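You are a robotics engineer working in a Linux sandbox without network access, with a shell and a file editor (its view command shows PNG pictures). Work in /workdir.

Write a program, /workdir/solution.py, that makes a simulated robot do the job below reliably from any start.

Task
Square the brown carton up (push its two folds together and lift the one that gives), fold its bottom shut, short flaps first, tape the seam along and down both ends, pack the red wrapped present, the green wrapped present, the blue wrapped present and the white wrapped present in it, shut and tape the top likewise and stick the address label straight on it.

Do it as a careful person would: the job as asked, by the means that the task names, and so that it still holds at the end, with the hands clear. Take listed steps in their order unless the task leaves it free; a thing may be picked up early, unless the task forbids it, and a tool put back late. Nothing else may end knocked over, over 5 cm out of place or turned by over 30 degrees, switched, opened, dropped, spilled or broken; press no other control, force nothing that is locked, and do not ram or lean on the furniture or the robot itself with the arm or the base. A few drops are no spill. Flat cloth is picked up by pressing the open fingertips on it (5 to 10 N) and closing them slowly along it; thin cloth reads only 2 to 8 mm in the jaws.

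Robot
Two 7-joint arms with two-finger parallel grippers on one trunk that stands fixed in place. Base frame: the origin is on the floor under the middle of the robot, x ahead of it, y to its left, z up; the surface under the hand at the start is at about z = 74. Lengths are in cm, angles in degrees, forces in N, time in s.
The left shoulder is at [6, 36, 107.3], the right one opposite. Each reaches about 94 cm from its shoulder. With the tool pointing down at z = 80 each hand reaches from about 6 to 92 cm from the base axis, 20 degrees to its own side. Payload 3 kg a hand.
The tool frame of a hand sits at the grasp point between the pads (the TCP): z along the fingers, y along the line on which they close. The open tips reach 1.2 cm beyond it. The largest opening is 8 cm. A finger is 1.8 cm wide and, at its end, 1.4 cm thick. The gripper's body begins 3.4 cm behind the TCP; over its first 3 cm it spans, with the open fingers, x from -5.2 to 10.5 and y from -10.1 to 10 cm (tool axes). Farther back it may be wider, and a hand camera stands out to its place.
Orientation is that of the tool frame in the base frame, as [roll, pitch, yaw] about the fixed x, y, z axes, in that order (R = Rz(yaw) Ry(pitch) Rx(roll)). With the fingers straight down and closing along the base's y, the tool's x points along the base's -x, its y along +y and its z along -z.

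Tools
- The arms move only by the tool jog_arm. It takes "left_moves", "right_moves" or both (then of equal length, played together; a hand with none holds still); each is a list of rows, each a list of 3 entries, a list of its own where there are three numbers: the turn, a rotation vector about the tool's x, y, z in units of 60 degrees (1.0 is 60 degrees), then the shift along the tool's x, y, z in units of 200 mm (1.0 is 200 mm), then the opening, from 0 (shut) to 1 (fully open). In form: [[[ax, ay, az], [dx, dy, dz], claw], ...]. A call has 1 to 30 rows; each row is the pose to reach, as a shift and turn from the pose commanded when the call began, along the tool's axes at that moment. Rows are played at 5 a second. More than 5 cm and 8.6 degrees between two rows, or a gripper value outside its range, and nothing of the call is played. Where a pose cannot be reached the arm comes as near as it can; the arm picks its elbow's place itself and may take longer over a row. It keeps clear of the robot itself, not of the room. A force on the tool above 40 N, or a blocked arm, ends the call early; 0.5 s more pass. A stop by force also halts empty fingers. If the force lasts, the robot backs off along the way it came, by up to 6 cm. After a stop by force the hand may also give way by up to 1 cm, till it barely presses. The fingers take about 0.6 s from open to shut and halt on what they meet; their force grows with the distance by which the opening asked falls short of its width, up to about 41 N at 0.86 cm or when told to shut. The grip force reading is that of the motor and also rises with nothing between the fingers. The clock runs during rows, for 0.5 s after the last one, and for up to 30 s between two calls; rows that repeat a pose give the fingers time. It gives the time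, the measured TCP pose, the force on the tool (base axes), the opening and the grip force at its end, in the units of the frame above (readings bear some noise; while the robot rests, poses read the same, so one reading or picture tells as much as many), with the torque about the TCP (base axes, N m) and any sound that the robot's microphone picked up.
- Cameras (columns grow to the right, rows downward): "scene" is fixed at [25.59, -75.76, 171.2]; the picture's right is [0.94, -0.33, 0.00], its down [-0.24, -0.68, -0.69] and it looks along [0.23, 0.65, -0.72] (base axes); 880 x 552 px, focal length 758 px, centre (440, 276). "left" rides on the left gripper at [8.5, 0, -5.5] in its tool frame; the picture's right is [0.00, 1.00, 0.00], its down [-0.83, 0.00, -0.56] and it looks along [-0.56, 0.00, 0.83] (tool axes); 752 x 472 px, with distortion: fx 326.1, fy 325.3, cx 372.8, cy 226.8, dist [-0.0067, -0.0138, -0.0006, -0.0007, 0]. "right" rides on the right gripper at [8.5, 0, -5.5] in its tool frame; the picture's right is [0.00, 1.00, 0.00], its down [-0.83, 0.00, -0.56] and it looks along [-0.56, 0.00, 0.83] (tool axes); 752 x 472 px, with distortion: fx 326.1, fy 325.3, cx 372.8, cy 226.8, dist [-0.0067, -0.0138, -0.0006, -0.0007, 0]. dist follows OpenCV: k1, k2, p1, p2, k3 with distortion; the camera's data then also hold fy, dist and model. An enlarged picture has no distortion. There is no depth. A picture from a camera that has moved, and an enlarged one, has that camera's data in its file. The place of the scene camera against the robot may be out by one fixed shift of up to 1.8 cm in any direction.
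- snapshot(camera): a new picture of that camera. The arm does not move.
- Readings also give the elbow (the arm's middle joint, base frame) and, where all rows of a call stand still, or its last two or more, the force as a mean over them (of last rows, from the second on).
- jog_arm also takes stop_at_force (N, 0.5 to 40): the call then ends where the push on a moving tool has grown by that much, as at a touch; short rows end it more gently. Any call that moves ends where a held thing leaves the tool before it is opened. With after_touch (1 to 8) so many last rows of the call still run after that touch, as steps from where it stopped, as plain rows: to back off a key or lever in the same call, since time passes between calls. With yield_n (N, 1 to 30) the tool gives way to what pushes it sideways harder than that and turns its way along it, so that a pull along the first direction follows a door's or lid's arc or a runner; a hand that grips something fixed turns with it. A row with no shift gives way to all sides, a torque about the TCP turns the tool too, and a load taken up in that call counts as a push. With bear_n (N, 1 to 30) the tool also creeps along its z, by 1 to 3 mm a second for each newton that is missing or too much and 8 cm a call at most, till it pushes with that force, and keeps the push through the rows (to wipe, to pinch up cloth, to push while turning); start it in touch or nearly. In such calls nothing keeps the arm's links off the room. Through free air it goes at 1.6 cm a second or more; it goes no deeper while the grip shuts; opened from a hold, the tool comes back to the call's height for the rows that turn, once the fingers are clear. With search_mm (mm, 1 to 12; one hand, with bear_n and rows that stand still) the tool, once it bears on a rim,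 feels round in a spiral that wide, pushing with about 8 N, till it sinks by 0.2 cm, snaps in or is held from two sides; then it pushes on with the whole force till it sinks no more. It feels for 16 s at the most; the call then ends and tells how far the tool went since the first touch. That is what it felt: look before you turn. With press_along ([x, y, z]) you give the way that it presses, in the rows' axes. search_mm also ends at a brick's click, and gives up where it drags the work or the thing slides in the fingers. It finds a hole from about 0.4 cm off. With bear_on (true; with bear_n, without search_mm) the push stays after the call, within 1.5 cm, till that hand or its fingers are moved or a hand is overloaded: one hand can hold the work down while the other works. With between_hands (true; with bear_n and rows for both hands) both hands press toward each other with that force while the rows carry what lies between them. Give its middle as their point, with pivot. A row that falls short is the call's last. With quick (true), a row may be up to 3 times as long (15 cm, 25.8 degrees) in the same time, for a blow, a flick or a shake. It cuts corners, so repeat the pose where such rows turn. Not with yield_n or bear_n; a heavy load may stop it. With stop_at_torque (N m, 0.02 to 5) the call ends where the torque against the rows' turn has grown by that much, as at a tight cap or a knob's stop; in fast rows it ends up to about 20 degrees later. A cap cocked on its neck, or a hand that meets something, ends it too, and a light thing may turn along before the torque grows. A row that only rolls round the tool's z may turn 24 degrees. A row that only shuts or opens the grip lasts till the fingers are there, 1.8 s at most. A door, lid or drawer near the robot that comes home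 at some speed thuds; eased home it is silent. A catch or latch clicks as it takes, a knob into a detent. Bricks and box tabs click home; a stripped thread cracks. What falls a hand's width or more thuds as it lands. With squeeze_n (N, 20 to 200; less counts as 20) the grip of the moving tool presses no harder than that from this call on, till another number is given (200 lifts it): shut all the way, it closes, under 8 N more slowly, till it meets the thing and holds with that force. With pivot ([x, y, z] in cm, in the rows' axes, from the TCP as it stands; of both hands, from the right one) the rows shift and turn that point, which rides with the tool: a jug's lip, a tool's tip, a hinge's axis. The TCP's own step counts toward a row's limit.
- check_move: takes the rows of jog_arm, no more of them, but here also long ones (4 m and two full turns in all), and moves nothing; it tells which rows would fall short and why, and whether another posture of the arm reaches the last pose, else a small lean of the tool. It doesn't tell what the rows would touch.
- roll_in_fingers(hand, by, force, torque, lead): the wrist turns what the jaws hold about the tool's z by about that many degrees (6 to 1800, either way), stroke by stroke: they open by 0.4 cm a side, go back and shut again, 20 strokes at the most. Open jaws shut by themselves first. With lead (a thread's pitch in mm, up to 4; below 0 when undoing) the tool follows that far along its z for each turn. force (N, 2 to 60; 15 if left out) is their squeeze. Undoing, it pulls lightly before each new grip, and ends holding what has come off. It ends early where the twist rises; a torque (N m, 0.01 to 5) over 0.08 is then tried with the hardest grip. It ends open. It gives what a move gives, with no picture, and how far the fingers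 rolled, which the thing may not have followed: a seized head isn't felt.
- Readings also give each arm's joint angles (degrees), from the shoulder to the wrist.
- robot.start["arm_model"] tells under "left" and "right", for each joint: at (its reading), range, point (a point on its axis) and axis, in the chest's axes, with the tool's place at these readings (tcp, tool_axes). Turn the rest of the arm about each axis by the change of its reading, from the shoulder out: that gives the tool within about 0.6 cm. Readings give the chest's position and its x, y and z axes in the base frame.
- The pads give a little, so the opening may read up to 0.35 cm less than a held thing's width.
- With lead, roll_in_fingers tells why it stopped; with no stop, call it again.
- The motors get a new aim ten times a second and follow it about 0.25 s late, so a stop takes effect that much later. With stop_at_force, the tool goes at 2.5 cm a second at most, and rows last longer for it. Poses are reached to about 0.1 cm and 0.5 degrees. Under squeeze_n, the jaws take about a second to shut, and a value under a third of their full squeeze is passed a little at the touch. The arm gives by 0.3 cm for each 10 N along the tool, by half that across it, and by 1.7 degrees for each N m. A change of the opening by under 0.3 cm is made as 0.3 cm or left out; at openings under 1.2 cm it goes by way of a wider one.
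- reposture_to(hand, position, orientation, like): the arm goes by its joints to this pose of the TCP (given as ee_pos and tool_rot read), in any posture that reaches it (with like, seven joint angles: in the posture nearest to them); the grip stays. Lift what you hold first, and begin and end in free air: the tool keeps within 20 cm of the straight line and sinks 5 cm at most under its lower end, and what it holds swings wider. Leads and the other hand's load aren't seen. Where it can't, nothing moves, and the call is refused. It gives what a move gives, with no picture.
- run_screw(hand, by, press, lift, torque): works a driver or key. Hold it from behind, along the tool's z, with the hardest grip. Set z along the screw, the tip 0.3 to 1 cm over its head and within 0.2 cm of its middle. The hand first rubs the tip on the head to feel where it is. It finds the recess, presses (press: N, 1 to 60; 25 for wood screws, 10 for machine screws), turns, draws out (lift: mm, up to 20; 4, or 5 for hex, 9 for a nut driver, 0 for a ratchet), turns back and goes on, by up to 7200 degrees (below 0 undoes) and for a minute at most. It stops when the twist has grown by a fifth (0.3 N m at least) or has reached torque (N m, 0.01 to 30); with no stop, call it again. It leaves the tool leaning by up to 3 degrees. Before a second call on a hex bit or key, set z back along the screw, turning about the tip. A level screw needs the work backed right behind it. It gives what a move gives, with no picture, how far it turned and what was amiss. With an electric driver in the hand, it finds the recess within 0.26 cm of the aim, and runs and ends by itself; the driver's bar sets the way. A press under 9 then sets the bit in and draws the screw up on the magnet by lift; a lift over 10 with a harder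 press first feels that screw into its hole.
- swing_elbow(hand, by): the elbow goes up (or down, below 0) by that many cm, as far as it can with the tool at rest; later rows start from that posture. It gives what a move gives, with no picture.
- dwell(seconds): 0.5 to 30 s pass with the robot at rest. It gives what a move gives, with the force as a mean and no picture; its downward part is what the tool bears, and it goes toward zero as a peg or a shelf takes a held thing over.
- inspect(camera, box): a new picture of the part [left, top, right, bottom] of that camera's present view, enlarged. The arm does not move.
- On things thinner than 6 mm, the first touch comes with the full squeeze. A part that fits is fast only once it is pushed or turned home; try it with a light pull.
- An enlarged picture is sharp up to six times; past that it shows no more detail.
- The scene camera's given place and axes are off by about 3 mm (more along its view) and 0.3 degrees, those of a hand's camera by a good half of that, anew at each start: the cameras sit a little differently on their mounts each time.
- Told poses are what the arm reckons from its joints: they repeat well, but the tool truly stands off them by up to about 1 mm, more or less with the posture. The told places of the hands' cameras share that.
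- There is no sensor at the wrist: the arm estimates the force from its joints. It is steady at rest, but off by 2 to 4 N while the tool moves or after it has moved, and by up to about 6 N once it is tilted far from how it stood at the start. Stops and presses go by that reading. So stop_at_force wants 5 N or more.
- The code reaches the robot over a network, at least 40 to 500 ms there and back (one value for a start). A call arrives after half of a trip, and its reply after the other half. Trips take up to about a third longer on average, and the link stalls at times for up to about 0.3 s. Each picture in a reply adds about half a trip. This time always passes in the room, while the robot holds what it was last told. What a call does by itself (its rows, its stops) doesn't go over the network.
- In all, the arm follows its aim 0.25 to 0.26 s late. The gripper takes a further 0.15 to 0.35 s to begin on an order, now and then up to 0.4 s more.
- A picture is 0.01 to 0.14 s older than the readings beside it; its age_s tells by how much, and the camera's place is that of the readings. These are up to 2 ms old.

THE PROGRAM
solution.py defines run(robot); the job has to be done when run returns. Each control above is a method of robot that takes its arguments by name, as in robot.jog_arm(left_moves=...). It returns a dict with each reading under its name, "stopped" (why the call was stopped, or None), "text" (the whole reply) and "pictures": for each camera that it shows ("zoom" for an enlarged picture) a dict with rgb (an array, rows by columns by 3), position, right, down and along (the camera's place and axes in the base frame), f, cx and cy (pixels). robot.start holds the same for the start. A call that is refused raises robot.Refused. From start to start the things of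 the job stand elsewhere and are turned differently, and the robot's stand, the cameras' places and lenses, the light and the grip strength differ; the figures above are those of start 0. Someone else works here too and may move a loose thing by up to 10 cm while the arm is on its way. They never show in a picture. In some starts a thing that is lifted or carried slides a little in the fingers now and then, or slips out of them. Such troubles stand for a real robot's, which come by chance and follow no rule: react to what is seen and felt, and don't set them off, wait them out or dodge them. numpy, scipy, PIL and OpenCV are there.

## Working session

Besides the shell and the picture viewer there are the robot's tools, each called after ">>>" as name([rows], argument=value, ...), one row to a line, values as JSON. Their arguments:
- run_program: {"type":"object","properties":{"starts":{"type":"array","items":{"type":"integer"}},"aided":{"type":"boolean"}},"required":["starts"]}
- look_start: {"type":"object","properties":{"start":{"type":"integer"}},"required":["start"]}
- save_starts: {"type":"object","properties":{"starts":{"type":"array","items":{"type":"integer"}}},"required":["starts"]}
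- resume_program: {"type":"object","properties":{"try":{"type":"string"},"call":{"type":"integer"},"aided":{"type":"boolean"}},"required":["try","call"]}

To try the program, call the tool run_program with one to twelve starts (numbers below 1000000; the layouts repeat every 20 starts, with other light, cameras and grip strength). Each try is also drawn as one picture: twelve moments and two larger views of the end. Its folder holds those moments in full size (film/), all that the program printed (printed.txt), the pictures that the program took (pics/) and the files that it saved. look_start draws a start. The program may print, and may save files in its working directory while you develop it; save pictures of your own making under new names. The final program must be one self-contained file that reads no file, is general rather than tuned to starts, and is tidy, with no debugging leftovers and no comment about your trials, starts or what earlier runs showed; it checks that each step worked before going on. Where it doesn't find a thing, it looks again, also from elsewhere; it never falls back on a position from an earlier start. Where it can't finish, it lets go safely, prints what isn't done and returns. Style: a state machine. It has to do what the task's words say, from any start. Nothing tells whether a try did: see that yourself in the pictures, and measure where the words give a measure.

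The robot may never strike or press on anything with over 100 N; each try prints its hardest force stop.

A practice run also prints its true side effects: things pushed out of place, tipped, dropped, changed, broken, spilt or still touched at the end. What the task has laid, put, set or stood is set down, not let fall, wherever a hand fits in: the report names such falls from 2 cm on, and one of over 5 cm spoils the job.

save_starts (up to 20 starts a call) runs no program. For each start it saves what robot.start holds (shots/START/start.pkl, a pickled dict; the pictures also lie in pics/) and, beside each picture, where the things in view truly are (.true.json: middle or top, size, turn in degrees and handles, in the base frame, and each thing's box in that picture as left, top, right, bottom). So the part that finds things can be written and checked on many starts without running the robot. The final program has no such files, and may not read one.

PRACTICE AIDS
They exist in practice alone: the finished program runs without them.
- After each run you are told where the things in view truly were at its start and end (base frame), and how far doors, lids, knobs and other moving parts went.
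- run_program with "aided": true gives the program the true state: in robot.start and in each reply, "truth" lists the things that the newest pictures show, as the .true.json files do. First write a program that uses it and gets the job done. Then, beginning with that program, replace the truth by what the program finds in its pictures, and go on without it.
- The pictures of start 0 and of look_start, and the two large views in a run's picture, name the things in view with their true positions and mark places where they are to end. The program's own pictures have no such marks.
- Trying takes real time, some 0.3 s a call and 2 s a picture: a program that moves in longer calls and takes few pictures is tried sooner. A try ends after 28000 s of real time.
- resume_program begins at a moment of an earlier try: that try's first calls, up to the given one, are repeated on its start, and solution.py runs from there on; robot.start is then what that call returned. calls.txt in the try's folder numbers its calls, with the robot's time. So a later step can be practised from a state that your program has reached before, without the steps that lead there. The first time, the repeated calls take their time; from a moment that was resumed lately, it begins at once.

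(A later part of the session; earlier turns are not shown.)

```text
truly, at the start (base frame, cm): brown carton middle [65.4, -2.6, 74.2], turned -116.0 degrees; wrapped present middle [60.7, 30.6, 76.5], turned -101.0 degrees; brown carton inside top [61.4, -0.6, 81.8], turned -116.0 degrees; wrapped present middle [58.2, 20.9, 76.7], turned -108.0 degrees; wrapped present middle [52.6, 32.7, 76.2], turned -106.0 degrees; wrapped present middle [50.1, 23.0, 76.4], turned -99.0 degrees; address label middle [75.4, 19.5, 81.5], turned -90.0 degrees; brown carton back wall middle [58.8, -16.0, 75.1], turned to 178.0 degrees (shut 90.0, open 0.0); brown carton back top flap middle [66.8, -19.9, 75.1], turned to 0.0 degrees (shut 90.0, open 0.0); brown carton front top flap middle [73.4, -6.5, 74.2], turned to 0.0 degrees (shut 90.0, open 0.0); brown carton right wall middle [57.3, -19.2, 74.4], turned to 2.0 degrees (shut 90.0, open 0.0); brown carton left wall middle [66.9, 0.6, 74.8], turned to 2.0 degrees (shut 90.0, open 0.0); brown carton right top flap middle [64.9, -22.9, 74.4], turned to -0.0 degrees (shut 90.0, open 0.0); brown carton left top flap middle [74.6, -3.1, 74.8], turned to 0.0 degrees (shut 90.0, open 0.0); brown carton back bottom flap middle [50.8, -12.1, 75.1], turned to 0.0 degrees (shut 90.0, open 0.0); brown carton front bottom flap middle [57.4, 1.4, 74.2], turned to 0.0 degrees (shut 90.0, open 0.0)
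truly, at the end (base frame, cm): brown carton middle [59.1, 5.7, 79.2], turned 0.0 degrees; address label middle [59.0, 1.8, 84.5], turned -89.0 degrees; brown carton front top flap middle [59.1, 1.8, 84.3], turned to 90.0 degrees (shut 90.0, open 0.0); brown carton back top flap middle [59.8, -5.9, 84.3], turned to 90.2 degrees (shut 90.0, open 0.0); brown carton left top flap middle [52.1, -1.9, 83.9], turned to 89.9 degrees (shut 90.0, open 0.0); brown carton right top flap middle [66.8, -2.1, 83.9], turned to 89.9 degrees (shut 90.0, open 0.0); brown carton back wall middle [59.8, -9.7, 79.2], turned to 92.6 degrees (shut 90.0, open 0.0); brown carton left wall middle [48.3, -2.1, 79.2], turned to 87.4 degrees (shut 90.0, open 0.0); brown carton right wall middle [70.6, -1.9, 79.2], turned to 87.4 degrees (shut 90.0, open 0.0); carton leaflet middle [94.5, -8.5, 87.3], turned -90.0 degrees; label feeder middle [78.0, 19.5, 77.7], turned -90.0 degrees; present board middle [55.4, 26.8, 74.4], turned -104.0 degrees
truly, parts that move: brown carton back wall turns from 90 (shut) to 0 (open) degrees: 178 at the start, 45 to 178 on the way, 92.6 at the end; brown carton back top flap turns from 90 (shut) to 0 (open) degrees: 0 at the start, -123.9 to 90.3 on the way, 90.2 at the end; brown carton front top flap turns from 90 (shut) to 0 (open) degrees: 0 at the start, -124.8 to 90.3 on the way, 90 at the end; brown carton right wall turns from 90 (shut) to 0 (open) degrees: 2 at the start, 2 to 135 on the way, 87.4 at the end; brown carton left wall turns from 90 (shut) to 0 (open) degrees: 2 at the start, 2 to 135 on the way, 87.4 at the end; brown carton right top flap turns from 90 (shut) to 0 (open) degrees: -0 at the start, -0 to 119 on the way, 89.9 at the end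; brown carton left top flap turns from 90 (shut) to 0 (open) degrees: 0 at the start, 0 to 118.9 on the way, 89.9 at the end; brown carton back bottom flap turns from 90 (shut) to 0 (open) degrees: 0 at the start, -11 to 90.3 on the way, 90 at the end
pack: stopped in row 15 (left hand): the held thing left the tool
pack: the red present lay too close to the carton
All done.

start 328: the program ran to its end; ended at 843 s after 417 calls; force stops 0; side effects: none; picture: runs/085_start328/film.png
truly, at the start (base frame, cm): brown carton middle [51.9, -9.2, 74.2], turned -114.0 degrees; wrapped present middle [37.4, 21.9, 76.5], turned 6.0 degrees; brown carton inside top [47.9, -7.4, 81.8], turned -114.0 degrees; wrapped present middle [47.4, 22.4, 76.7], turned -1.0 degrees; wrapped present middle [37.8, 13.5, 76.2], turned 1.0 degrees; wrapped present middle [47.8, 14.0, 76.4], turned 8.0 degrees; address label middle [65.8, 24.2, 81.5], turned -72.0 degrees; brown carton left wall middle [53.4, -6.0, 74.8], turned to 2.0 degrees (shut 90.0, open 0.0); brown carton left bottom flap middle [45.7, -2.5, 74.8], turned to 0.0 degrees (shut 90.0, open 0.0); brown carton front bottom flap middle [43.9, -5.6, 74.2], turned to 0.0 degrees (shut 90.0, open 0.0); brown carton left top flap middle [61.1, -9.5, 74.8], turned to 0.0 degrees (shut 90.0, open 0.0); brown carton front top flap middle [60.0, -12.9, 74.2], turned to 0.0 degrees (shut 90.0, open 0.0); brown carton back wall middle [45.8, -22.9, 75.1], turned to 178.0 degrees (shut 90.0, open 0.0); brown carton back bottom flap middle [37.7, -19.2, 75.1], turned to 0.0 degrees (shut 90.0, open 0.0); brown carton back top flap middle [53.8, -26.6, 75.1], turned to 0.0 degrees (shut 90.0, open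 0.0); brown carton right wall middle [44.3, -26.1, 74.4], turned to 2.0 degrees (shut 90.0, open 0.0)
truly, at the end (base frame, cm): brown carton middle [49.0, -14.3, 79.2], turned 14.0 degrees; address label middle [50.0, -18.0, 84.5], turned -75.0 degrees; brown carton right top flap middle [58.3, -20.1, 83.9], turned to 89.8 degrees (shut 90.0, open 0.0); brown carton front top flap middle [49.9, -18.0, 84.3], turned to 90.1 degrees (shut 90.0, open 0.0); brown carton back top flap middle [52.3, -25.3, 84.3], turned to 90.1 degrees (shut 90.0, open 0.0); carton leaflet middle [82.9, -14.8, 87.3], turned -77.0 degrees; brown carton right wall middle [62.0, -19.1, 79.2], turned to 87.4 degrees (shut 90.0, open 0.0); brown carton left top flap middle [43.9, -23.3, 83.9], turned to 89.8 degrees (shut 90.0, open 0.0); brown carton back wall middle [53.2, -29.1, 79.2], turned to 92.6 degrees (shut 90.0, open 0.0); present board middle [42.6, 18.0, 74.4], turned 3.0 degrees; brown carton left wall middle [40.3, -24.3, 79.2], turned to 87.4 degrees (shut 90.0, open 0.0); label feeder middle [68.3, 25.0, 77.7], turned -72.0 degrees; red tape gun middle [47.6, -45.2, 76.9], turned 9.0 degrees
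truly, parts that move: brown carton left wall turns from 90 (shut) to 0 (open) degrees: 2 at the start, 2 to 135 on the way, 87.4 at the end; brown carton left bottom flap turns from 90 (shut) to 0 (open) degrees: 0 at the start, 0 to 100.2 on the way, 89.7 at the end; brown carton front bottom flap turns from 90 (shut) to 0 (open) degrees: 0 at the start, -5.9 to 90.3 on the way, 90 at the end; brown carton left top flap turns from 90 (shut) to 0 (open) degrees: 0 at the start, -0.4 to 118.7 on the way, 89.8 at the end; brown carton front top flap turns from 90 (shut) to 0 (open) degrees: 0 at the start, -125.5 to 90.3 on the way, 90.1 at the end; brown carton back wall turns from 90 (shut) to 0 (open) degrees: 178 at the start, 45 to 178 on the way, 92.6 at the end; brown carton back bottom flap turns from 90 (shut) to 0 (open) degrees: 0 at the start, -13.6 to 90.3 on the way, 90 at the end; brown carton back top flap turns from 90 (shut) to 0 (open) degrees: 0 at the start, -124 to 90.3 on the way, 90.1 at the end
All done.

start 329: the program ran to its end; ended at 850 s after 459 calls; force stops 0; side effects: none; picture: runs/085_start329/film.png
truly, at the start (base frame, cm): brown carton middle [63.3, -9.0, 74.2], turned -108.0 degrees; wrapped present middle [48.6, 24.2, 76.5], turned -6.0 degrees; brown carton inside top [59.0, -7.6, 81.8], turned -108.0 degrees; wrapped present middle [58.5, 22.7, 76.7], turned -13.0 degrees; wrapped present middle [47.3, 15.8, 76.2], turned -11.0 degrees; wrapped present middle [57.2, 14.4, 76.4], turned -4.0 degrees; address label middle [77.8, 20.1, 81.5], turned -79.0 degrees; brown carton back wall middle [58.5, -23.3, 75.1], turned to 178.0 degrees (shut 90.0, open 0.0); brown carton back top flap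 middle [67.0, -26.1, 75.1], turned to 0.0 degrees (shut 90.0, open 0.0); brown carton back bottom flap middle [50.1, -20.5, 75.1], turned to 0.0 degrees (shut 90.0, open 0.0); present board middle [52.9, 19.3, 74.4], turned -9.0 degrees; red tape gun middle [59.8, -46.5, 76.9], turned -10.0 degrees; brown carton front top flap middle [71.7, -11.8, 74.2], turned to 0.0 degrees (shut 90.0, open 0.0); brown carton left wall middle [64.4, -5.7, 74.8], turned to 2.0 degrees (shut 90.0, open 0.0); brown carton front bottom flap middle [54.8, -6.2, 74.2], turned to 0.0 degrees (shut 90.0, open 0.0); brown carton left top flap middle [72.4, -8.4, 74.8], turned to 0.0 degrees (shut 90.0, open 0.0)
truly, at the end (base frame, cm): brown carton middle [53.6, -15.0, 79.2], turned 9.0 degrees; address label middle [53.7, -19.1, 84.5], turned -81.0 degrees; brown carton right top flap middle [62.4, -21.4, 83.9], turned to 89.9 degrees (shut 90.0, open 0.0); brown carton front top flap middle [54.2, -18.7, 84.3], turned to 90.2 degrees (shut 90.0, open 0.0); brown carton back top flap middle [56.1, -26.2, 84.3], turned to 90.2 degrees (shut 90.0, open 0.0); brown carton right wall middle [66.2, -20.6, 79.2], turned to 87.4 degrees (shut 90.0, open 0.0); brown carton left top flap middle [47.8, -23.5, 83.9], turned to 89.9 degrees (shut 90.0, open 0.0); brown carton back wall middle [56.7, -30.0, 79.2], turned to 92.6 degrees (shut 90.0, open 0.0); carton leaflet middle [92.8, -12.3, 87.3], turned -98.0 degrees; present board middle [52.9, 19.3, 74.4], turned -9.0 degrees; brown carton left wall middle [44.1, -24.3, 79.2], turned to 87.4 degrees (shut 90.0, open 0.0); red tape gun middle [60.3, -46.6, 76.9], turned -11.0 degrees; label feeder middle [80.4, 20.6, 77.7], turned -79.0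 degrees
truly, parts that move: brown carton back wall turns from 90 (shut) to 0 (open) degrees: 178 at the start, 45 to 178 on the way, 92.6 at the end; brown carton back top flap turns from 90 (shut) to 0 (open) degrees: 0 at the start, -125.1 to 90.3 on the way, 90.2 at the end; brown carton back bottom flap turns from 90 (shut) to 0 (open) degrees: 0 at the start, -11 to 90.3 on the way, 90 at the end; brown carton front top flap turns from 90 (shut) to 0 (open) degrees: 0 at the start, -126.6 to 90.3 on the way, 90.2 at the end; brown carton left wall turns from 90 (shut) to 0 (open) degrees: 2 at the start, 2 to 135 on the way, 87.4 at the end; brown carton front bottom flap turns from 90 (shut) to 0 (open) degrees: 0 at the start, -1 to 90.3 on the way, 90 at the end; brown carton left top flap turns from 90 (shut) to 0 (open) degrees: 0 at the start, 0 to 118.1 on the way, 89.9 at the end; brown carton left bottom flap turns from 90 (shut) to 0 (open) degrees: 0 at the start, 0 to 116.9 on the way, 89.7 at the end
pack: stopped in row 5 (left hand): the held thing left the tool
pack: the blue present was missed
All done.

start 330: the program ran to its end; ended at 171 s after 115 calls; force stops 1, the hardest at 40 N; side effects: none; picture: runs/085_start330/film.png
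truly, at the start (base frame, cm): brown carton middle [61.5, -6.0, 74.2], turned -90.0 degrees; wrapped present middle [60.8, 24.4, 76.5], turned -83.0 degrees; brown carton inside top [57.0, -6.0, 81.8], turned -90.0 degrees; wrapped present middle [61.4, 14.4, 76.7], turned -90.0 degrees; wrapped present middle [52.4, 23.8, 76.2], turned -88.0 degrees; wrapped present middle [53.0, 13.8, 76.4], turned -81.0 degrees; address label middle [75.4, 19.5, 81.5], turned -90.0 degrees; brown carton back wall middle [61.5, -21.0, 75.1], turned to 178.0 degrees (shut 90.0, open 0.0); brown carton back bottom flap middle [52.6, -21.0, 75.1], turned to 0.0 degrees (shut 90.0, open 0.0); brown carton back top flap middle [70.4, -21.0, 75.1], turned to 0.0 degrees (shut 90.0, open 0.0); brown carton left wall middle [61.5, -2.5, 74.8], turned to 2.0 degrees (shut 90.0, open 0.0); brown carton right wall middle [61.5, -24.5, 74.4], turned to 2.0 degrees (shut 90.0, open 0.0); brown carton front bottom flap middle [52.6, -6.0, 74.2], turned to 0.0 degrees (shut 90.0, open 0.0); brown carton front top flap middle [70.4, -6.0, 74.2], turned to 0.0 degrees (shut 90.0, open 0.0); brown carton left bottom flap middle [53.0, -2.5, 74.8], turned to 0.0 degrees (shut 90.0, open 0.0); brown carton right bottom flap middle [53.0, -24.5, 74.4], turned to -0.0 degrees (shut 90.0, open 0.0)
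truly, at the end (base frame, cm): brown carton middle [53.6, -9.8, 84.8], turned -94.0 degrees; wrapped present middle [60.8, 24.4, 76.5], turned -83.0 degrees; wrapped present middle [61.4, 14.4, 76.7], turned -90.0 degrees; wrapped present middle [52.4, 23.8, 76.2], turned -88.0 degrees; wrapped present middle [53.0, 13.8, 76.4], turned -81.0 degrees; address label middle [75.4, 19.5, 81.5], turned -90.0 degrees; brown carton left bottom flap middle [44.9, -13.5, 95.5], turned to 0.1 degrees (shut 90.0, open 0.0); brown carton left wall middle [53.3, -14.1, 95.5], turned to 72.0 degrees (shut 90.0, open 0.0); brown carton left top flap middle [61.8, -14.6, 95.5], turned to 0.0 degrees (shut 90.0, open 0.0); brown carton front top flap middle [62.5, -10.4, 84.8], turned to 0.2 degrees (shut 90.0, open 0.0); brown carton back bottom flap middle [43.7, -24.5, 84.9], turned to 0.2 degrees (shut 90.0, open 0.0); brown carton front bottom flap middle [44.8, -9.2, 84.8], turned to 0.0 degrees (shut 90.0, open 0.0); brown carton back wall middle [52.6, -25.1, 84.9], turned to 108.0 degrees (shut 90.0, open 0.0); brown carton back top flap middle [61.5, -25.7, 84.9], turned to 0.0 degrees (shut 90.0, open 0.0); present board middle [56.9, 19.1, 74.4], turned -86.0 degrees; label feeder middle [78.0, 19.5, 77.7], turned -90.0 degrees
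truly, parts that move: brown carton back wall turns from 90 (shut) to 0 (open) degrees: 178 at the start, 45.8 to 178 on the way, 108 at the end; brown carton back bottom flap turns from 90 (shut) to 0 (open) degrees: 0 at the start, 0 to 0.2 on the way, 0.2 at the end; brown carton back top flap turns from 90 (shut) to 0 (open) degrees: 0 at the start, 0 to 0 on the way, 0 at the end; brown carton left wall turns from 90 (shut) to 0 (open) degrees: 2 at the start, 2 to 134.2 on the way, 72 at the end; brown carton right wall turns from 90 (shut) to 0 (open) degrees: 2 at the start, 2 to 134.2 on the way, 72 at the end; brown carton front bottom flap turns from 90 (shut) to 0 (open) degrees: 0 at the start, 0 to 0 on the way, 0 at the end; brown carton front top flap turns from 90 (shut) to 0 (open) degrees: 0 at the start, 0 to 0.2 on the way, 0.2 at the end; brown carton left bottom flap turns from 90 (shut) to 0 (open) degrees: 0 at the start, 0 to 0.1 on the way, 0.1 at the end
square: stopped in row 7 (right hand): the force on the tool passed its limit at 40 N (the readings are from after the stop)
stand_up: the flat carton was not found
stand_up: the flat carton was not found
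stand_up: the flat carton was not found
stand_up: the flat carton was not found
Not done: square the carton, fold the bottom, tape the bottom, pack the red present, pack the green present, pack the blue present, pack the white present, fold the top, tape the top, put the tape gun back, stick the label on

start 331: the program ran to its end; ended at 823 s after 440 calls; force stops 0; side effects: none; picture: runs/085_start331/film.png
truly, at the start (base frame, cm): brown carton middle [57.1, -8.1, 74.2], turned -91.0 degrees; wrapped present middle [46.5, 19.7, 76.5], turned 93.0 degrees; brown carton inside top [52.7, -8.0, 81.8], turned -91.0 degrees; wrapped present middle [46.6, 29.7, 76.7], turned 86.0 degrees; wrapped present middle [54.9, 19.6, 76.2], turned 88.0 degrees; wrapped present middle [55.0, 29.6, 76.4], turned 95.0 degrees; address label middle [66.6, 20.1, 81.5], turned -94.0 degrees; brown carton back wall middle [56.9, -23.1, 75.1], turned to 178.0 degrees (shut 90.0, open 0.0); brown carton back top flap middle [65.8, -23.2, 75.1], turned to 0.0 degrees (shut 90.0, open 0.0); present board middle [50.8, 24.7, 74.4], turned 90.0 degrees; brown carton left wall middle [57.2, -4.6, 74.8], turned to 2.0 degrees (shut 90.0, open 0.0); brown carton front top flap middle [66.0, -8.3, 74.2], turned to 0.0 degrees (shut 90.0, open 0.0); brown carton left top flap middle [65.7, -4.7, 74.8], turned to 0.0 degrees (shut 90.0, open 0.0); brown carton right wall middle [56.8, -26.6, 74.4], turned to 2.0 degrees (shut 90.0, open 0.0); carton leaflet middle [85.1, -11.2, 87.3], turned -83.0 degrees; brown carton right top flap middle [65.3, -26.7, 74.4], turned to -0.0 degrees (shut 90.0, open 0.0)
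truly, at the end (base frame, cm): brown carton middle [40.5, -6.0, 79.2], turned 29.0 degrees; address label middle [41.9, -9.7, 84.5], turned -61.0 degrees; brown carton front top flap middle [42.3, -9.3, 84.3], turned to 90.3 degrees (shut 90.0, open 0.0); brown carton right top flap middle [51.0, -9.1, 83.9], turned to 90.0 degrees (shut 90.0, open 0.0); brown carton back top flap middle [46.7, -15.7, 84.3], turned to 90.2 degrees (shut 90.0, open 0.0); brown carton left top flap middle [38.0, -16.0, 83.9], turned to 90.0 degrees (shut 90.0, open 0.0); brown carton right wall middle [54.3, -7.1, 79.2], turned to 87.4 degrees (shut 90.0, open 0.0); brown carton back wall middle [48.5, -19.1, 79.2], turned to 92.6 degrees (shut 90.0, open 0.0); brown carton left wall middle [34.7, -18.0, 79.2], turned to 87.4 degrees (shut 90.0, open 0.0); carton leaflet middle [85.1, -11.2, 87.3], turned -83.0 degrees; present board middle [50.8, 24.7, 74.4], turned 90.0 degrees; label feeder middle [69.2, 20.0, 77.7], turned -94.0 degrees
truly, parts that move: brown carton back wall turns from 90 (shut) to 0 (open) degrees: 178 at the start, 45 to 178 on the way, 92.6 at the end; brown carton back top flap turns from 90 (shut) to 0 (open) degrees: 0 at the start, -124.7 to 90.3 on the way, 90.2 at the end; brown carton left wall turns from 90 (shut) to 0 (open) degrees: 2 at the start, 2 to 135 on the way, 87.4 at the end; brown carton front top flap turns from 90 (shut) to 0 (open) degrees: 0 at the start, -126.2 to 90.3 on the way, 90.3 at the end; brown carton left top flap turns from 90 (shut) to 0 (open) degrees: 0 at the start, -0.4 to 119 on the way, 90 at the end; brown carton right wall turns from 90 (shut) to 0 (open) degrees: 2 at the start, 2 to 135 on the way, 87.4 at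 the end; brown carton right top flap turns from 90 (shut) to 0 (open) degrees: -0 at the start, -0 to 118.6 on the way, 90 at the end; brown carton back bottom flap turns from 90 (shut) to 0 (open) degrees: 0 at the start, -17.6 to 90.3 on the way, 90 at the end
All done.

start 335: the program ran to its end; ended at 1145 s after 511 calls; force stops 0; side effects: none; picture: runs/085_start335/film.png
truly, at the start (base frame, cm): brown carton middle [51.2, -1.4, 74.2], turned -86.0 degrees; wrapped present middle [43.0, 30.4, 76.5], turned -36.0 degrees; brown carton inside top [46.7, -1.7, 81.8], turned -86.0 degrees; wrapped present middle [50.8, 24.1, 76.7], turned -43.0 degrees; wrapped present middle [37.8, 23.9, 76.2], turned -41.0 degrees; wrapped present middle [45.5, 17.6, 76.4], turned -34.0 degrees; address label middle [66.8, 27.5, 81.5], turned -84.0 degrees; brown carton back wall middle [52.2, -16.3, 75.1], turned to 178.0 degrees (shut 90.0, open 0.0); brown carton left wall middle [50.9, 2.1, 74.8], turned to 2.0 degrees (shut 90.0, open 0.0); brown carton back top flap middle [61.0, -15.7, 75.1], turned to 0.0 degrees (shut 90.0, open 0.0); brown carton front top flap middle [60.0, -0.8, 74.2], turned to 0.0 degrees (shut 90.0, open 0.0); brown carton left top flap middle [59.4, 2.7, 74.8], turned to 0.0 degrees (shut 90.0, open 0.0); brown carton back bottom flap middle [43.3, -16.9, 75.1], turned to 0.0 degrees (shut 90.0, open 0.0); brown carton right wall middle [52.4, -19.9, 74.4], turned to 2.0 degrees (shut 90.0, open 0.0); brown carton front bottom flap middle [42.3, -2.0, 74.2], turned to 0.0 degrees (shut 90.0, open 0.0); brown carton left bottom flap middle [42.5, 1.6, 74.8], turned to 0.0 degrees (shut 90.0, open 0.0)
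truly, at the end (base frame, cm): brown carton middle [44.9, -5.3, 79.2], turned 29.0 degrees; address label middle [46.6, -8.9, 84.5], turned -60.0 degrees; brown carton front top flap middle [46.8, -8.6, 84.3], turned to 90.2 degrees (shut 90.0, open 0.0); brown carton right top flap middle [55.4, -8.3, 83.9], turned to 89.9 degrees (shut 90.0, open 0.0); brown carton back top flap middle [51.1, -15.0, 84.3], turned to 90.2 degrees (shut 90.0, open 0.0); brown carton left top flap middle [42.4, -15.3, 83.9], turned to 89.9 degrees (shut 90.0, open 0.0); brown carton right wall middle [58.7, -6.4, 79.2], turned to 87.4 degrees (shut 90.0, open 0.0); carton leaflet middle [87.3, -3.8, 87.3], turned -72.0 degrees; brown carton back wall middle [53.0, -18.3, 79.2], turned to 92.6 degrees (shut 90.0, open 0.0); brown carton left wall middle [39.2, -17.3, 79.2], turned to 87.4 degrees (shut 90.0, open 0.0); present board middle [44.3, 24.0, 74.4], turned -39.0 degrees; red tape gun middle [50.7, -33.1, 76.9], turned 3.0 degrees
truly, parts that move: brown carton back wall turns from 90 (shut) to 0 (open) degrees: 178 at the start, 45 to 178 on the way, 92.6 at the end; brown carton left wall turns from 90 (shut) to 0 (open) degrees: 2 at the start, 2 to 135 on the way, 87.4 at the end; brown carton back top flap turns from 90 (shut) to 0 (open) degrees: 0 at the start, -124.5 to 90.3 on the way, 90.2 at the end; brown carton front top flap turns from 90 (shut) to 0 (open) degrees: 0 at the start, -126.5 to 90.3 on the way, 90.2 at the end; brown carton left top flap turns from 90 (shut) to 0 (open) degrees: 0 at the start, 0 to 119 on the way, 89.9 at the end; brown carton back bottom flap turns from 90 (shut) to 0 (open) degrees: 0 at the start, -13.8 to 90.3 on the way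, 90 at the end; brown carton right wall turns from 90 (shut) to 0 (open) degrees: 2 at the start, 2 to 135 on the way, 87.4 at the end; brown carton front bottom flap turns from 90 (shut) to 0 (open) degrees: 0 at the start, -3.7 to 90.3 on the way, 90 at the end
tape: stopped in row 10 (right hand): the held thing left the tool
fetch_gun: the tape gun had to be moved
fetch_gun: the tape gun had to be moved
fetch_gun: the tape gun had to be moved
tape: stopped in row 18 (right hand): the held thing left the tool
All done.

start 336: the program ran to its end; ended at 907 s after 421 calls; force stops 0; side effects: none; picture: runs/085_start336/film.png
truly, at the start (base frame, cm): brown carton middle [54.8, -0.2, 74.2], turned -108.0 degrees; wrapped present middle [52.2, 27.2, 76.5], turned -132.0 degrees; brown carton inside top [50.6, 1.1, 81.8], turned -108.0 degrees; wrapped present middle [45.0, 20.1, 76.7], turned -139.0 degrees; wrapped present middle [46.3, 33.1, 76.2], turned -137.0 degrees; wrapped present middle [39.1, 26.1, 76.4], turned -130.0 degrees; address label middle [65.6, 25.5, 81.5], turned -95.0 degrees; brown carton back bottom flap middle [41.8, -11.8, 75.1], turned to 0.0 degrees (shut 90.0, open 0.0); present board middle [45.6, 26.6, 74.4], turned -135.0 degrees; brown carton front bottom flap middle [46.4, 2.5, 74.2], turned to 0.0 degrees (shut 90.0, open 0.0); brown carton left bottom flap middle [47.8, 5.7, 74.8], turned to 0.0 degrees (shut 90.0, open 0.0); brown carton right bottom flap middle [41.1, -15.3, 74.4], turned to -0.0 degrees (shut 90.0, open 0.0); brown carton back wall middle [50.3, -14.5, 75.1], turned to 178.0 degrees (shut 90.0, open 0.0); label feeder middle [68.2, 25.2, 77.7], turned -95.0 degrees;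 brown carton left wall middle [55.9, 3.1, 74.8], turned to 2.0 degrees (shut 90.0, open 0.0); brown carton right wall middle [49.2, -17.9, 74.4], turned to 2.0 degrees (shut 90.0, open 0.0)
truly, at the end (base frame, cm): brown carton middle [48.3, -12.4, 79.2], turned 21.0 degrees; address label middle [49.8, -16.3, 84.5], turned -69.0 degrees; brown carton right top flap middle [58.3, -16.9, 83.9], turned to 89.9 degrees (shut 90.0, open 0.0); brown carton front top flap middle [49.7, -15.9, 84.3], turned to 90.2 degrees (shut 90.0, open 0.0); brown carton back top flap middle [53.0, -22.9, 84.3], turned to 90.2 degrees (shut 90.0, open 0.0); brown carton right wall middle [61.8, -15.4, 79.2], turned to 87.4 degrees (shut 90.0, open 0.0); brown carton left top flap middle [44.4, -21.9, 83.9], turned to 89.9 degrees (shut 90.0, open 0.0); brown carton back wall middle [54.4, -26.5, 79.2], turned to 92.6 degrees (shut 90.0, open 0.0); carton leaflet middle [86.9, -0.6, 87.3], turned -88.0 degrees; brown carton left wall middle [40.9, -23.4, 79.2], turned to 87.4 degrees (shut 90.0, open 0.0); red tape gun middle [58.3, -44.8, 76.9], turned 18.0 degrees; label feeder middle [68.2, 25.2, 77.7], turned -95.0 degrees; present board middle [45.6, 26.6, 74.4], turned -135.0 degrees
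truly, parts that move: brown carton back bottom flap turns from 90 (shut) to 0 (open) degrees: 0 at the start, -12.9 to 90.3 on the way, 90 at the end; brown carton front bottom flap turns from 90 (shut) to 0 (open) degrees: 0 at the start, -4.4 to 90.3 on the way, 90 at the end; brown carton left bottom flap turns from 90 (shut) to 0 (open) degrees: 0 at the start, 0 to 118.7 on the way, 89.7 at the end; brown carton right bottom flap turns from 90 (shut) to 0 (open) degrees: -0 at the start, -0 to 121.3 on the way, 89.7 at the end; brown carton back wall turns from 90 (shut) to 0 (open) degrees: 178 at the start, 45 to 178 on the way, 92.6 at the end; brown carton left wall turns from 90 (shut) to 0 (open) degrees: 2 at the start, 2 to 135 on the way, 87.4 at the end; brown carton right wall turns from 90 (shut) to 0 (open) degrees: 2 at the start, 2 to 135 on the way, 87.4 at the end; brown carton right top flap turns from 90 (shut) to 0 (open) degrees: -0 at the start, -0 to 118.9 on the way, 89.9 at the end
All done.

start 337: the program ran to its end; ended at 901 s after 444 calls; force stops 0; side effects: none; picture: runs/085_start337/film.png
truly, at the start (base frame, cm): brown carton middle [45.2, -5.4, 74.2], turned -79.0 degrees; wrapped present middle [30.7, 26.0, 76.5], turned 63.0 degrees; brown carton inside top [40.8, -6.2, 81.8], turned -79.0 degrees; wrapped present middle [35.6, 34.7, 76.7], turned 56.0 degrees; wrapped present middle [38.0, 21.9, 76.2], turned 58.0 degrees; wrapped present middle [42.9, 30.6, 76.4], turned 65.0 degrees; address label middle [59.6, 28.8, 81.5], turned -80.0 degrees; label feeder middle [62.1, 29.2, 77.7], turned -80.0 degrees; present board middle [36.8, 28.3, 74.4], turned 60.0 degrees; carton leaflet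 middle [78.7, -2.2, 87.3], turned -73.0 degrees; brown carton back top flap middle [56.8, -18.4, 75.1], turned to 0.0 degrees (shut 90.0, open 0.0); brown carton front top flap middle [53.9, -3.7, 74.2], turned to 0.0 degrees (shut 90.0, open 0.0); brown carton right top flap middle [57.1, -21.9, 74.4], turned to -0.0 degrees (shut 90.0, open 0.0); brown carton left top flap middle [52.9, -0.3, 74.8], turned to 0.0 degrees (shut 90.0, open 0.0); brown carton back wall middle [48.1, -20.1, 75.1], turned to 178.0 degrees (shut 90.0, open 0.0); brown carton right wall middle [48.7, -23.5, 74.4], turned to 2.0 degrees (shut 90.0, open 0.0)
truly, at the end (base frame, cm): brown carton middle [45.4, -7.5, 79.2], turned 21.0 degrees; address label middle [46.8, -11.3, 84.5], turned -67.0 degrees; brown carton front top flap middle [46.8, -11.1, 84.3], turned to 90.2 degrees (shut 90.0, open 0.0); brown carton right top flap middle [55.3, -12.1, 83.9], turned to 89.9 degrees (shut 90.0, open 0.0); brown carton back top flap middle [50.0, -18.1, 84.3], turned to 90.2 degrees (shut 90.0, open 0.0); brown carton left top flap middle [41.5, -17.1, 83.9], turned to 89.9 degrees (shut 90.0, open 0.0); carton leaflet middle [78.7, -2.2, 87.3], turned -73.0 degrees; brown carton right wall middle [58.8, -10.6, 79.2], turned to 88.1 degrees (shut 90.0, open 0.0); brown carton back wall middle [51.4, -21.7, 79.2], turned to 91.9 degrees (shut 90.0, open 0.0); brown carton left wall middle [38.0, -18.6, 79.2], turned to 88.1 degrees (shut 90.0, open 0.0); label feeder middle [62.1, 29.2, 77.7], turned -80.0 degrees
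truly, parts that move: brown carton back top flap turns from 90 (shut) to 0 (open) degrees: 0 at the start, -124.9 to 90.3 on the way, 90.2 at the end; brown carton front top flap turns from 90 (shut) to 0 (open) degrees: 0 at the start, -127.6 to 90.3 on the way, 90.2 at the end; brown carton right top flap turns from 90 (shut) to 0 (open) degrees: -0 at the start, -0 to 119.2 on the way, 89.9 at the end; brown carton left top flap turns from 90 (shut) to 0 (open) degrees: 0 at the start, -0.2 to 117 on the way, 89.9 at the end; brown carton back wall turns from 90 (shut) to 0 (open) degrees: 178 at the start, 45.1 to 178 on the way, 91.9 at the end; brown carton right wall turns from 90 (shut) to 0 (open) degrees: 2 at the start, 2 to 134.9 on the way, 88.1 at the end; brown carton back bottom flap turns from 90 (shut) to 0 (open) degrees: 0 at the start, -13.3 to 90.3 on the way, 90 at the end; brown carton right bottom flap turns from 90 (shut) to 0 (open) degrees: -0 at the start, -0 to 101.2 on the way, 89.7 at the end
check_taped: the tape does not reach far down both ends
All done.

start 341: the program ran to its end; ended at 1127 s after 551 calls; force stops 0; side effects: none; picture: runs/085_start341/film.png
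truly, at the start (base frame, cm): brown carton middle [53.0, -2.3, 74.2], turned -99.0 degrees; wrapped present middle [45.2, 17.6, 76.5], turned 143.0 degrees; brown carton inside top [48.6, -1.6, 81.8], turned -99.0 degrees; wrapped present middle [37.6, 24.0, 76.7], turned 136.0 degrees; wrapped present middle [50.6, 24.0, 76.2], turned 138.0 degrees; wrapped present middle [43.0, 30.4, 76.4], turned 145.0 degrees; address label middle [64.3, 25.5, 81.5], turned -106.0 degrees; present board middle [44.1, 24.0, 74.4], turned 140.0 degrees; label feeder middle [66.8, 24.8, 77.7], turned -106.0 degrees; brown carton back bottom flap middle [41.9, -15.7, 75.1], turned to 0.0 degrees (shut 90.0, open 0.0); brown carton front bottom flap middle [44.3, -0.9, 74.2], turned to 0.0 degrees (shut 90.0, open 0.0); brown carton left bottom flap middle [45.2, 2.5, 74.8], turned to 0.0 degrees (shut 90.0, open 0.0); brown carton right bottom flap middle [41.7, -19.2, 74.4], turned to -0.0 degrees (shut 90.0, open 0.0); brown carton back wall middle [50.6, -17.1, 75.1], turned to 178.0 degrees (shut 90.0, open 0.0); brown carton left wall middle [53.6, 1.1, 74.8], turned to 2.0 degrees (shut 90.0, open 0.0); brown carton right wall middle [50.0, -20.6, 74.4], turned to 2.0 degrees (shut 90.0, open 0.0)
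truly, at the end (base frame, cm): brown carton middle [40.5, -3.5, 79.2], turned 28.0 degrees; wrapped present middle [46.6, -13.2, 79.1], turned 117.0 degrees; wrapped present middle [43.1, -6.7, 79.7], turned 117.0 degrees; address label middle [64.3, 25.5, 81.5], turned -106.0 degrees; brown carton front top flap middle [41.6, -5.6, 87.3], turned to 39.2 degrees (shut 90.0, open 0.0); brown carton left top flap middle [37.8, -13.5, 84.0], turned to 88.1 degrees (shut 90.0, open 0.0); brown carton left wall middle [34.5, -15.4, 79.2], turned to 88.1 degrees (shut 90.0, open 0.0); brown carton back top flap middle [47.0, -14.7, 87.3], turned to 39.3 degrees (shut 90.0, open 0.0); present board middle [44.1, 24.0, 74.4], turned 140.0 degrees; brown carton right top flap middle [50.9, -6.8, 84.0], turned to 88.1 degrees (shut 90.0, open 0.0); label feeder middle [66.8, 24.8, 77.7], turned -106.0 degrees; brown carton left bottom flap middle [37.8, -13.5, 74.5], turned to 89.7 degrees (shut 90.0, open 0.0)
truly, parts that move: brown carton back bottom flap turns from 90 (shut) to 0 (open) degrees: 0 at the start, -12.6 to 90.3 on the way, 90 at the end; brown carton front bottom flap turns from 90 (shut) to 0 (open) degrees: 0 at the start, -1.8 to 90.3 on the way, 90 at the end; brown carton left bottom flap turns from 90 (shut) to 0 (open) degrees: 0 at the start, 0 to 117.9 on the way, 89.7 at the end; brown carton right bottom flap turns from 90 (shut) to 0 (open) degrees: -0 at the start, -0 to 120.7 on the way, 89.7 at the end; brown carton back wall turns from 90 (shut) to 0 (open) degrees: 178 at the start, 45 to 178 on the way, 91.9 at the end; brown carton left wall turns from 90 (shut) to 0 (open) degrees: 2 at the start, 2 to 135 on the way, 88.1 at the end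; brown carton right wall turns from 90 (shut) to 0 (open) degrees: 2 at the start, 2 to 135 on the way, 88.1 at the end; brown carton back top flap turns from 90 (shut) to 0 (open) degrees: 0 at the start, -124.6 to 90.3 on the way, 39.3 at the end
tape: stopped in row 14 (right hand): the held thing left the tool
fetch_gun: right hand out of reach, approached as far as the arm can
fetch_gun: right hand out of reach, approached as far as the arm can
fetch_gun: right hand out of reach, approached as far as the arm can
fetch_gun: right hand out of reach, approached as far as the arm can
fetch_gun: right hand out of reach, approached as far as the arm can
fetch_gun: right hand out of reach, approached as far as the arm can
fetch_gun: right hand out of reach, approached as far as the arm can
fetch_gun: right hand out of reach, approached as far as the arm can
fetch_gun: right hand out of reach, approached as far as the arm can
Not done: tape the top, put the tape gun back, stick the label on
```

```bash
cd /workdir; cp dev/main_084.py solution.py; for s in 330 324; do echo "== $s"; grep -v "find_present\|find_gun\|find_label" runs/085_start$s/brief.txt | head -22 | cut -c1-200; grep "square:" runs/085_start$s/log.txt | head -14 | cut -c1-290; done
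```

```text
== 330
>survey #0 t0 
 #3 find_flat_carton  [61.5,-13.4,-89.9] err[-0.0,0.1,0.1] z74.2
>slide_carton #3 t2 
 #18 find_flat_carton  [54.4,-13.3,-97.6] err[-0.1,0.2,-0.6] z74.2
#25 ['slide_carton:1407'] r[-7,-4,19]
 #33 find_flat_carton  [53.6,-13.3,-96.1] err[0.1,0.1,-0.1] z74.2
>square #33 t50 
#42 ['square:1425'] l[2,18,9] r[-2,-20,-1]
#45 ['square:1431'] stopped in row 7 (right hand): the force on the tool passed its limit at 40 N (the readings are from after the stop); the commande
TROUBLE #45 square stopped in row 7 (right hand): the force on the tool passed its limit at 40 N (the readings are from after the stop)
>look_again #49 t90 
>stand_up #49 t90 
 #54 find_lying_carton  NONE [53.6,-9.8,84.8]-94.0 th72
 #58 find_flat_carton  NONE true[53.6,-9.8,84.8]-94.0 tilt72
 #62 find_flat_carton  NONE true[53.6,-9.8,84.8]-94.0 tilt72
 #66 find_flat_carton  NONE true[53.6,-9.8,84.8]-94.0 tilt72
TROUBLE #66 stand_up the flat carton was not found
>look_again #66 t110 
>stand_up #66 t110 
 #70 find_lying_carton  NONE [53.6,-9.8,84.8]-94.0 th72
 #74 find_flat_carton  NONE true[53.6,-9.8,84.8]-94.0 tilt72
 #78 find_flat_carton  NONE true[53.6,-9.8,84.8]-94.0 tilt72
#34 t53  square:1417 | l[54.8,13.2,109.8] F[0,4,0] o6.8 g0 q[10,12,15,96,1,94,-5] | r[51.0,-28.3,111.0] F[0,0,0] o6.8 g0 q[6,-11,4,123,0,79,-16]
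#35 t54  square:1417 | l[55.4,9.0,99.3] F[1,2,2] o4.88 g0 q[11,12,19,114,-6,63,-42] | r[51.2,-31.9,99.7] F[0,-2,1] o4.96 g0 q[7,-8,-2,139,-2,53,-57]
#36 t56  square:1417 | l[55.7,7.0,90.0] F[0,2,1] o3.96 g0 q[10,20,20,121,-10,41,-59] | r[51.4,-33.6,90.0] F[0,-1,2] o3.96 g0 q[7,2,-4,146,0,33,-81]
#37 snapshot left follow_flat:1387 square:1418
#38 snapshot right follow_flat:1387 square:1418
#39 t59  square:1421 | l[56.3,7.0,78.0] F[-1,0,2] o3.96 g0 q[14,35,15,119,-18,29,-54] | r[51.6,-33.5,78.0] F[1,-1,0] o3.96 g0 q[6,21,-2,144,3,15,-83]
#40 t61  square:1422 | l[56.4,7.0,75.4] F[-1,1,1] o3.96 g0 q[15,38,14,117,-19,26,-54] | r[51.6,-33.5,75.5] F[-1,-1,1] o3.96 g0 q[5,26,-2,143,4,12,-83]
#41 t63  square:1424 | l[56.3,6.0,75.4] F[1,17,3] o4.0 g0 q[16,39,14,116,-20,28,-52] | r[51.7,-32.4,75.4] F[-1,-17,1] o3.96 g0 q[7,26,-2,142,3,12,-81]
#42 t69  square:1425 | l[55.9,2.0,88.4] F[2,18,9] o4.0 g0 q[15,26,20,115,-13,42,-53]
== #42 ['square:1425'] l[2,18,9] r[-2,-20,-1]
#43 t74  square:1426 | l[55.2,-2.6,92.4] F[0,3,-1] o3.96 g0 q[-2,27,38,114,16,40,-75] | r[52.5,-25.3,87.8] F[0,-3,0] o3.96 g0 q[-20,9,27,142,54,34,-124]
#44 t78  square:1428 | l[55.4,-3.0,93.1] F[1,4,-2] o3.96 g0 q[-8,30,43,114,25,40,-82] | r[53.0,-21.6,89.4] F[2,-3,3] o3.96 g1 q[-20,10,30,140,65,39,-131] stopped in row 11 (left hand): the force on the tool changed by as much as was asked; the commanded pose now lies on the row's lin
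#45 t80  square:1431 | l[55.4,-1.5,91.7] F[2,4,0] o3.96 g0 q[-1,27,36,115,14,40,-74] | r[52.2,-26.8,87.0] F[1,-2,2] o3.96 g1 q[-19,10,26,143,50,32,-122] stopped in row 7 (right hand): the force on the tool passed its limit at 40 N (the readings are from after the stop); the commande
== #45 ['square:1431'] stopped in row 7 (right hand): the force on the tool passed its limit at 40 N (the readings are from after the stop); the commande
== 324
>survey #0 t0 
 #3 find_flat_carton  [59.1,-18.0,-74.9] err[0.1,-0.1,0.1] z74.2
>slide_carton #3 t2 
#10 ['slide_carton:1407'] r[-7,-4,21]
 #18 find_flat_carton  [55.6,-15.0,-87.9] err[0.0,-0.1,0.1] z74.2
>square #18 t29 
#27 ['square:1425'] stopped in row 14 (right hand): the force on the tool passed its limit at 40 N (the readings are from after the stop); the command
TROUBLE #27 square stopped in row 14 (right hand): the force on the tool passed its limit at 40 N (the readings are from after the stop)
#28 ['let_go:2091'] heard:thud
>look_again #31 t60 
>stand_up #31 t60 
 #34 find_lying_carton  NONE [55.2,-7.0,74.2]-88.0 th2
 #38 find_flat_carton  [55.5,-14.6,-87.7] err[0.1,-0.1,0.3] z74.2
>slide_carton #38 t67 
>square #38 t67 
#47 ['square:1425'] l[-2,19,11] r[1,-21,0]
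>stand_up #51 t104 
 #56 find_lying_carton  [55.0,-6.6,-86.7,66.0] [55.1,-6.6,74.2]-87.0 th65
 #68 carton [55.6,-3.9,90.6] z91 sh18 L[-2,0] S[2,2] m0.85 | err [0.2,-0.2,0.0] 0.6 th74 [0,-1,0,0]
>fold_short_flaps #68 t137 
 #79 carton [61.9,-7.0,90.0] z91 sh18 L[-2,0] S[4,0] m0.76 | err [0.2,-0.2,0.0] -0.0 th74 [0,-1,0,0]
 #90 carton [62.3,-6.5,91.5] z91 sh1 L[-2,2] S[62,60] m0.78 | err [0.5,-0.4,0.0] 0.5 th88 [0,-1,61,61]
#19 t33  square:1417 | l[54.6,11.6,107.4] F[3,-1,0] o6.33 g0 q[15,11,12,101,0,87,-10] | r[53.1,-29.8,108.3] F[0,0,1] o6.31 g0 q[12,-7,-4,124,-2,73,-29]
#20 t36  square:1417 | l[54.8,5.4,94.0] F[-1,0,0] o4.04 g0 q[15,15,18,121,-6,45,-51] | r[56.4,-35.4,94.0] F[1,-1,1] o4.0 g0 q[9,4,-8,136,1,41,-92]
#21 t37  square:1417 | l[54.8,5.4,90.0] F[1,0,1] o4.04 g0 q[15,19,17,121,-8,41,-50] | r[56.3,-35.4,90.1] F[-1,0,0] o4.0 g0 q[9,8,-8,136,2,35,-92]
#22 snapshot left follow_flat:1387 square:1418
#23 snapshot right follow_flat:1387 square:1418
#24 t40  square:1421 | l[54.7,5.7,78.0] F[1,0,0] o4.04 g0 q[18,34,12,120,-15,27,-46] | r[56.2,-35.0,78.0] F[0,0,2] o4.0 g0 q[9,26,-7,135,9,20,-97]
#25 t41  square:1422 | l[54.7,5.7,75.4] F[1,-1,0] o4.04 g0 q[19,37,11,119,-16,25,-45] | r[56.2,-35.0,75.5] F[-1,0,2] o4.0 g0 q[8,30,-6,134,9,17,-98]
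#26 t44  square:1424 | l[54.8,4.7,75.4] F[0,14,3] o4.05 g1 q[20,38,11,117,-16,26,-44] | r[56.2,-34.0,75.4] F[1,-16,-1] o4.0 g0 q[10,30,-6,134,9,16,-96]
#27 t47  square:1425 | l[54.9,3.8,82.0] F[1,4,0] o4.04 g0 q[19,30,14,118,-14,34,-45] stopped in row 14 (right hand): the force on the tool passed its limit at 40 N (the readings are from after the stop); the command
== #27 ['square:1425'] stopped in row 14 (right hand): the force on the tool passed its limit at 40 N (the readings are from after the stop); the command
#39 t71  square:1417 | l[54.6,11.8,107.4] F[2,-2,-1] o6.3 g0 q[12,11,14,101,0,87,-10] | r[53.1,-29.8,108.2] F[-1,1,1] o6.38 g0 q[6,-7,2,124,-2,73,-30]
#40 t74  square:1417 | l[54.7,5.9,94.1] F[1,0,0] o4.0 g0 q[13,15,20,121,-7,46,-51] | r[56.4,-34.9,94.0] F[0,0,2] o3.98 g0 q[4,4,-3,136,0,41,-92]
#41 t75  square:1417 | l[54.7,5.9,90.0] F[2,-1,-1] o4.0 g0 q[13,19,19,122,-10,41,-49] | r[56.4,-34.9,90.0] F[0,1,1] o3.98 g0 q[4,8,-3,137,1,35,-92]
#42 snapshot left follow_flat:1387 square:1418
```

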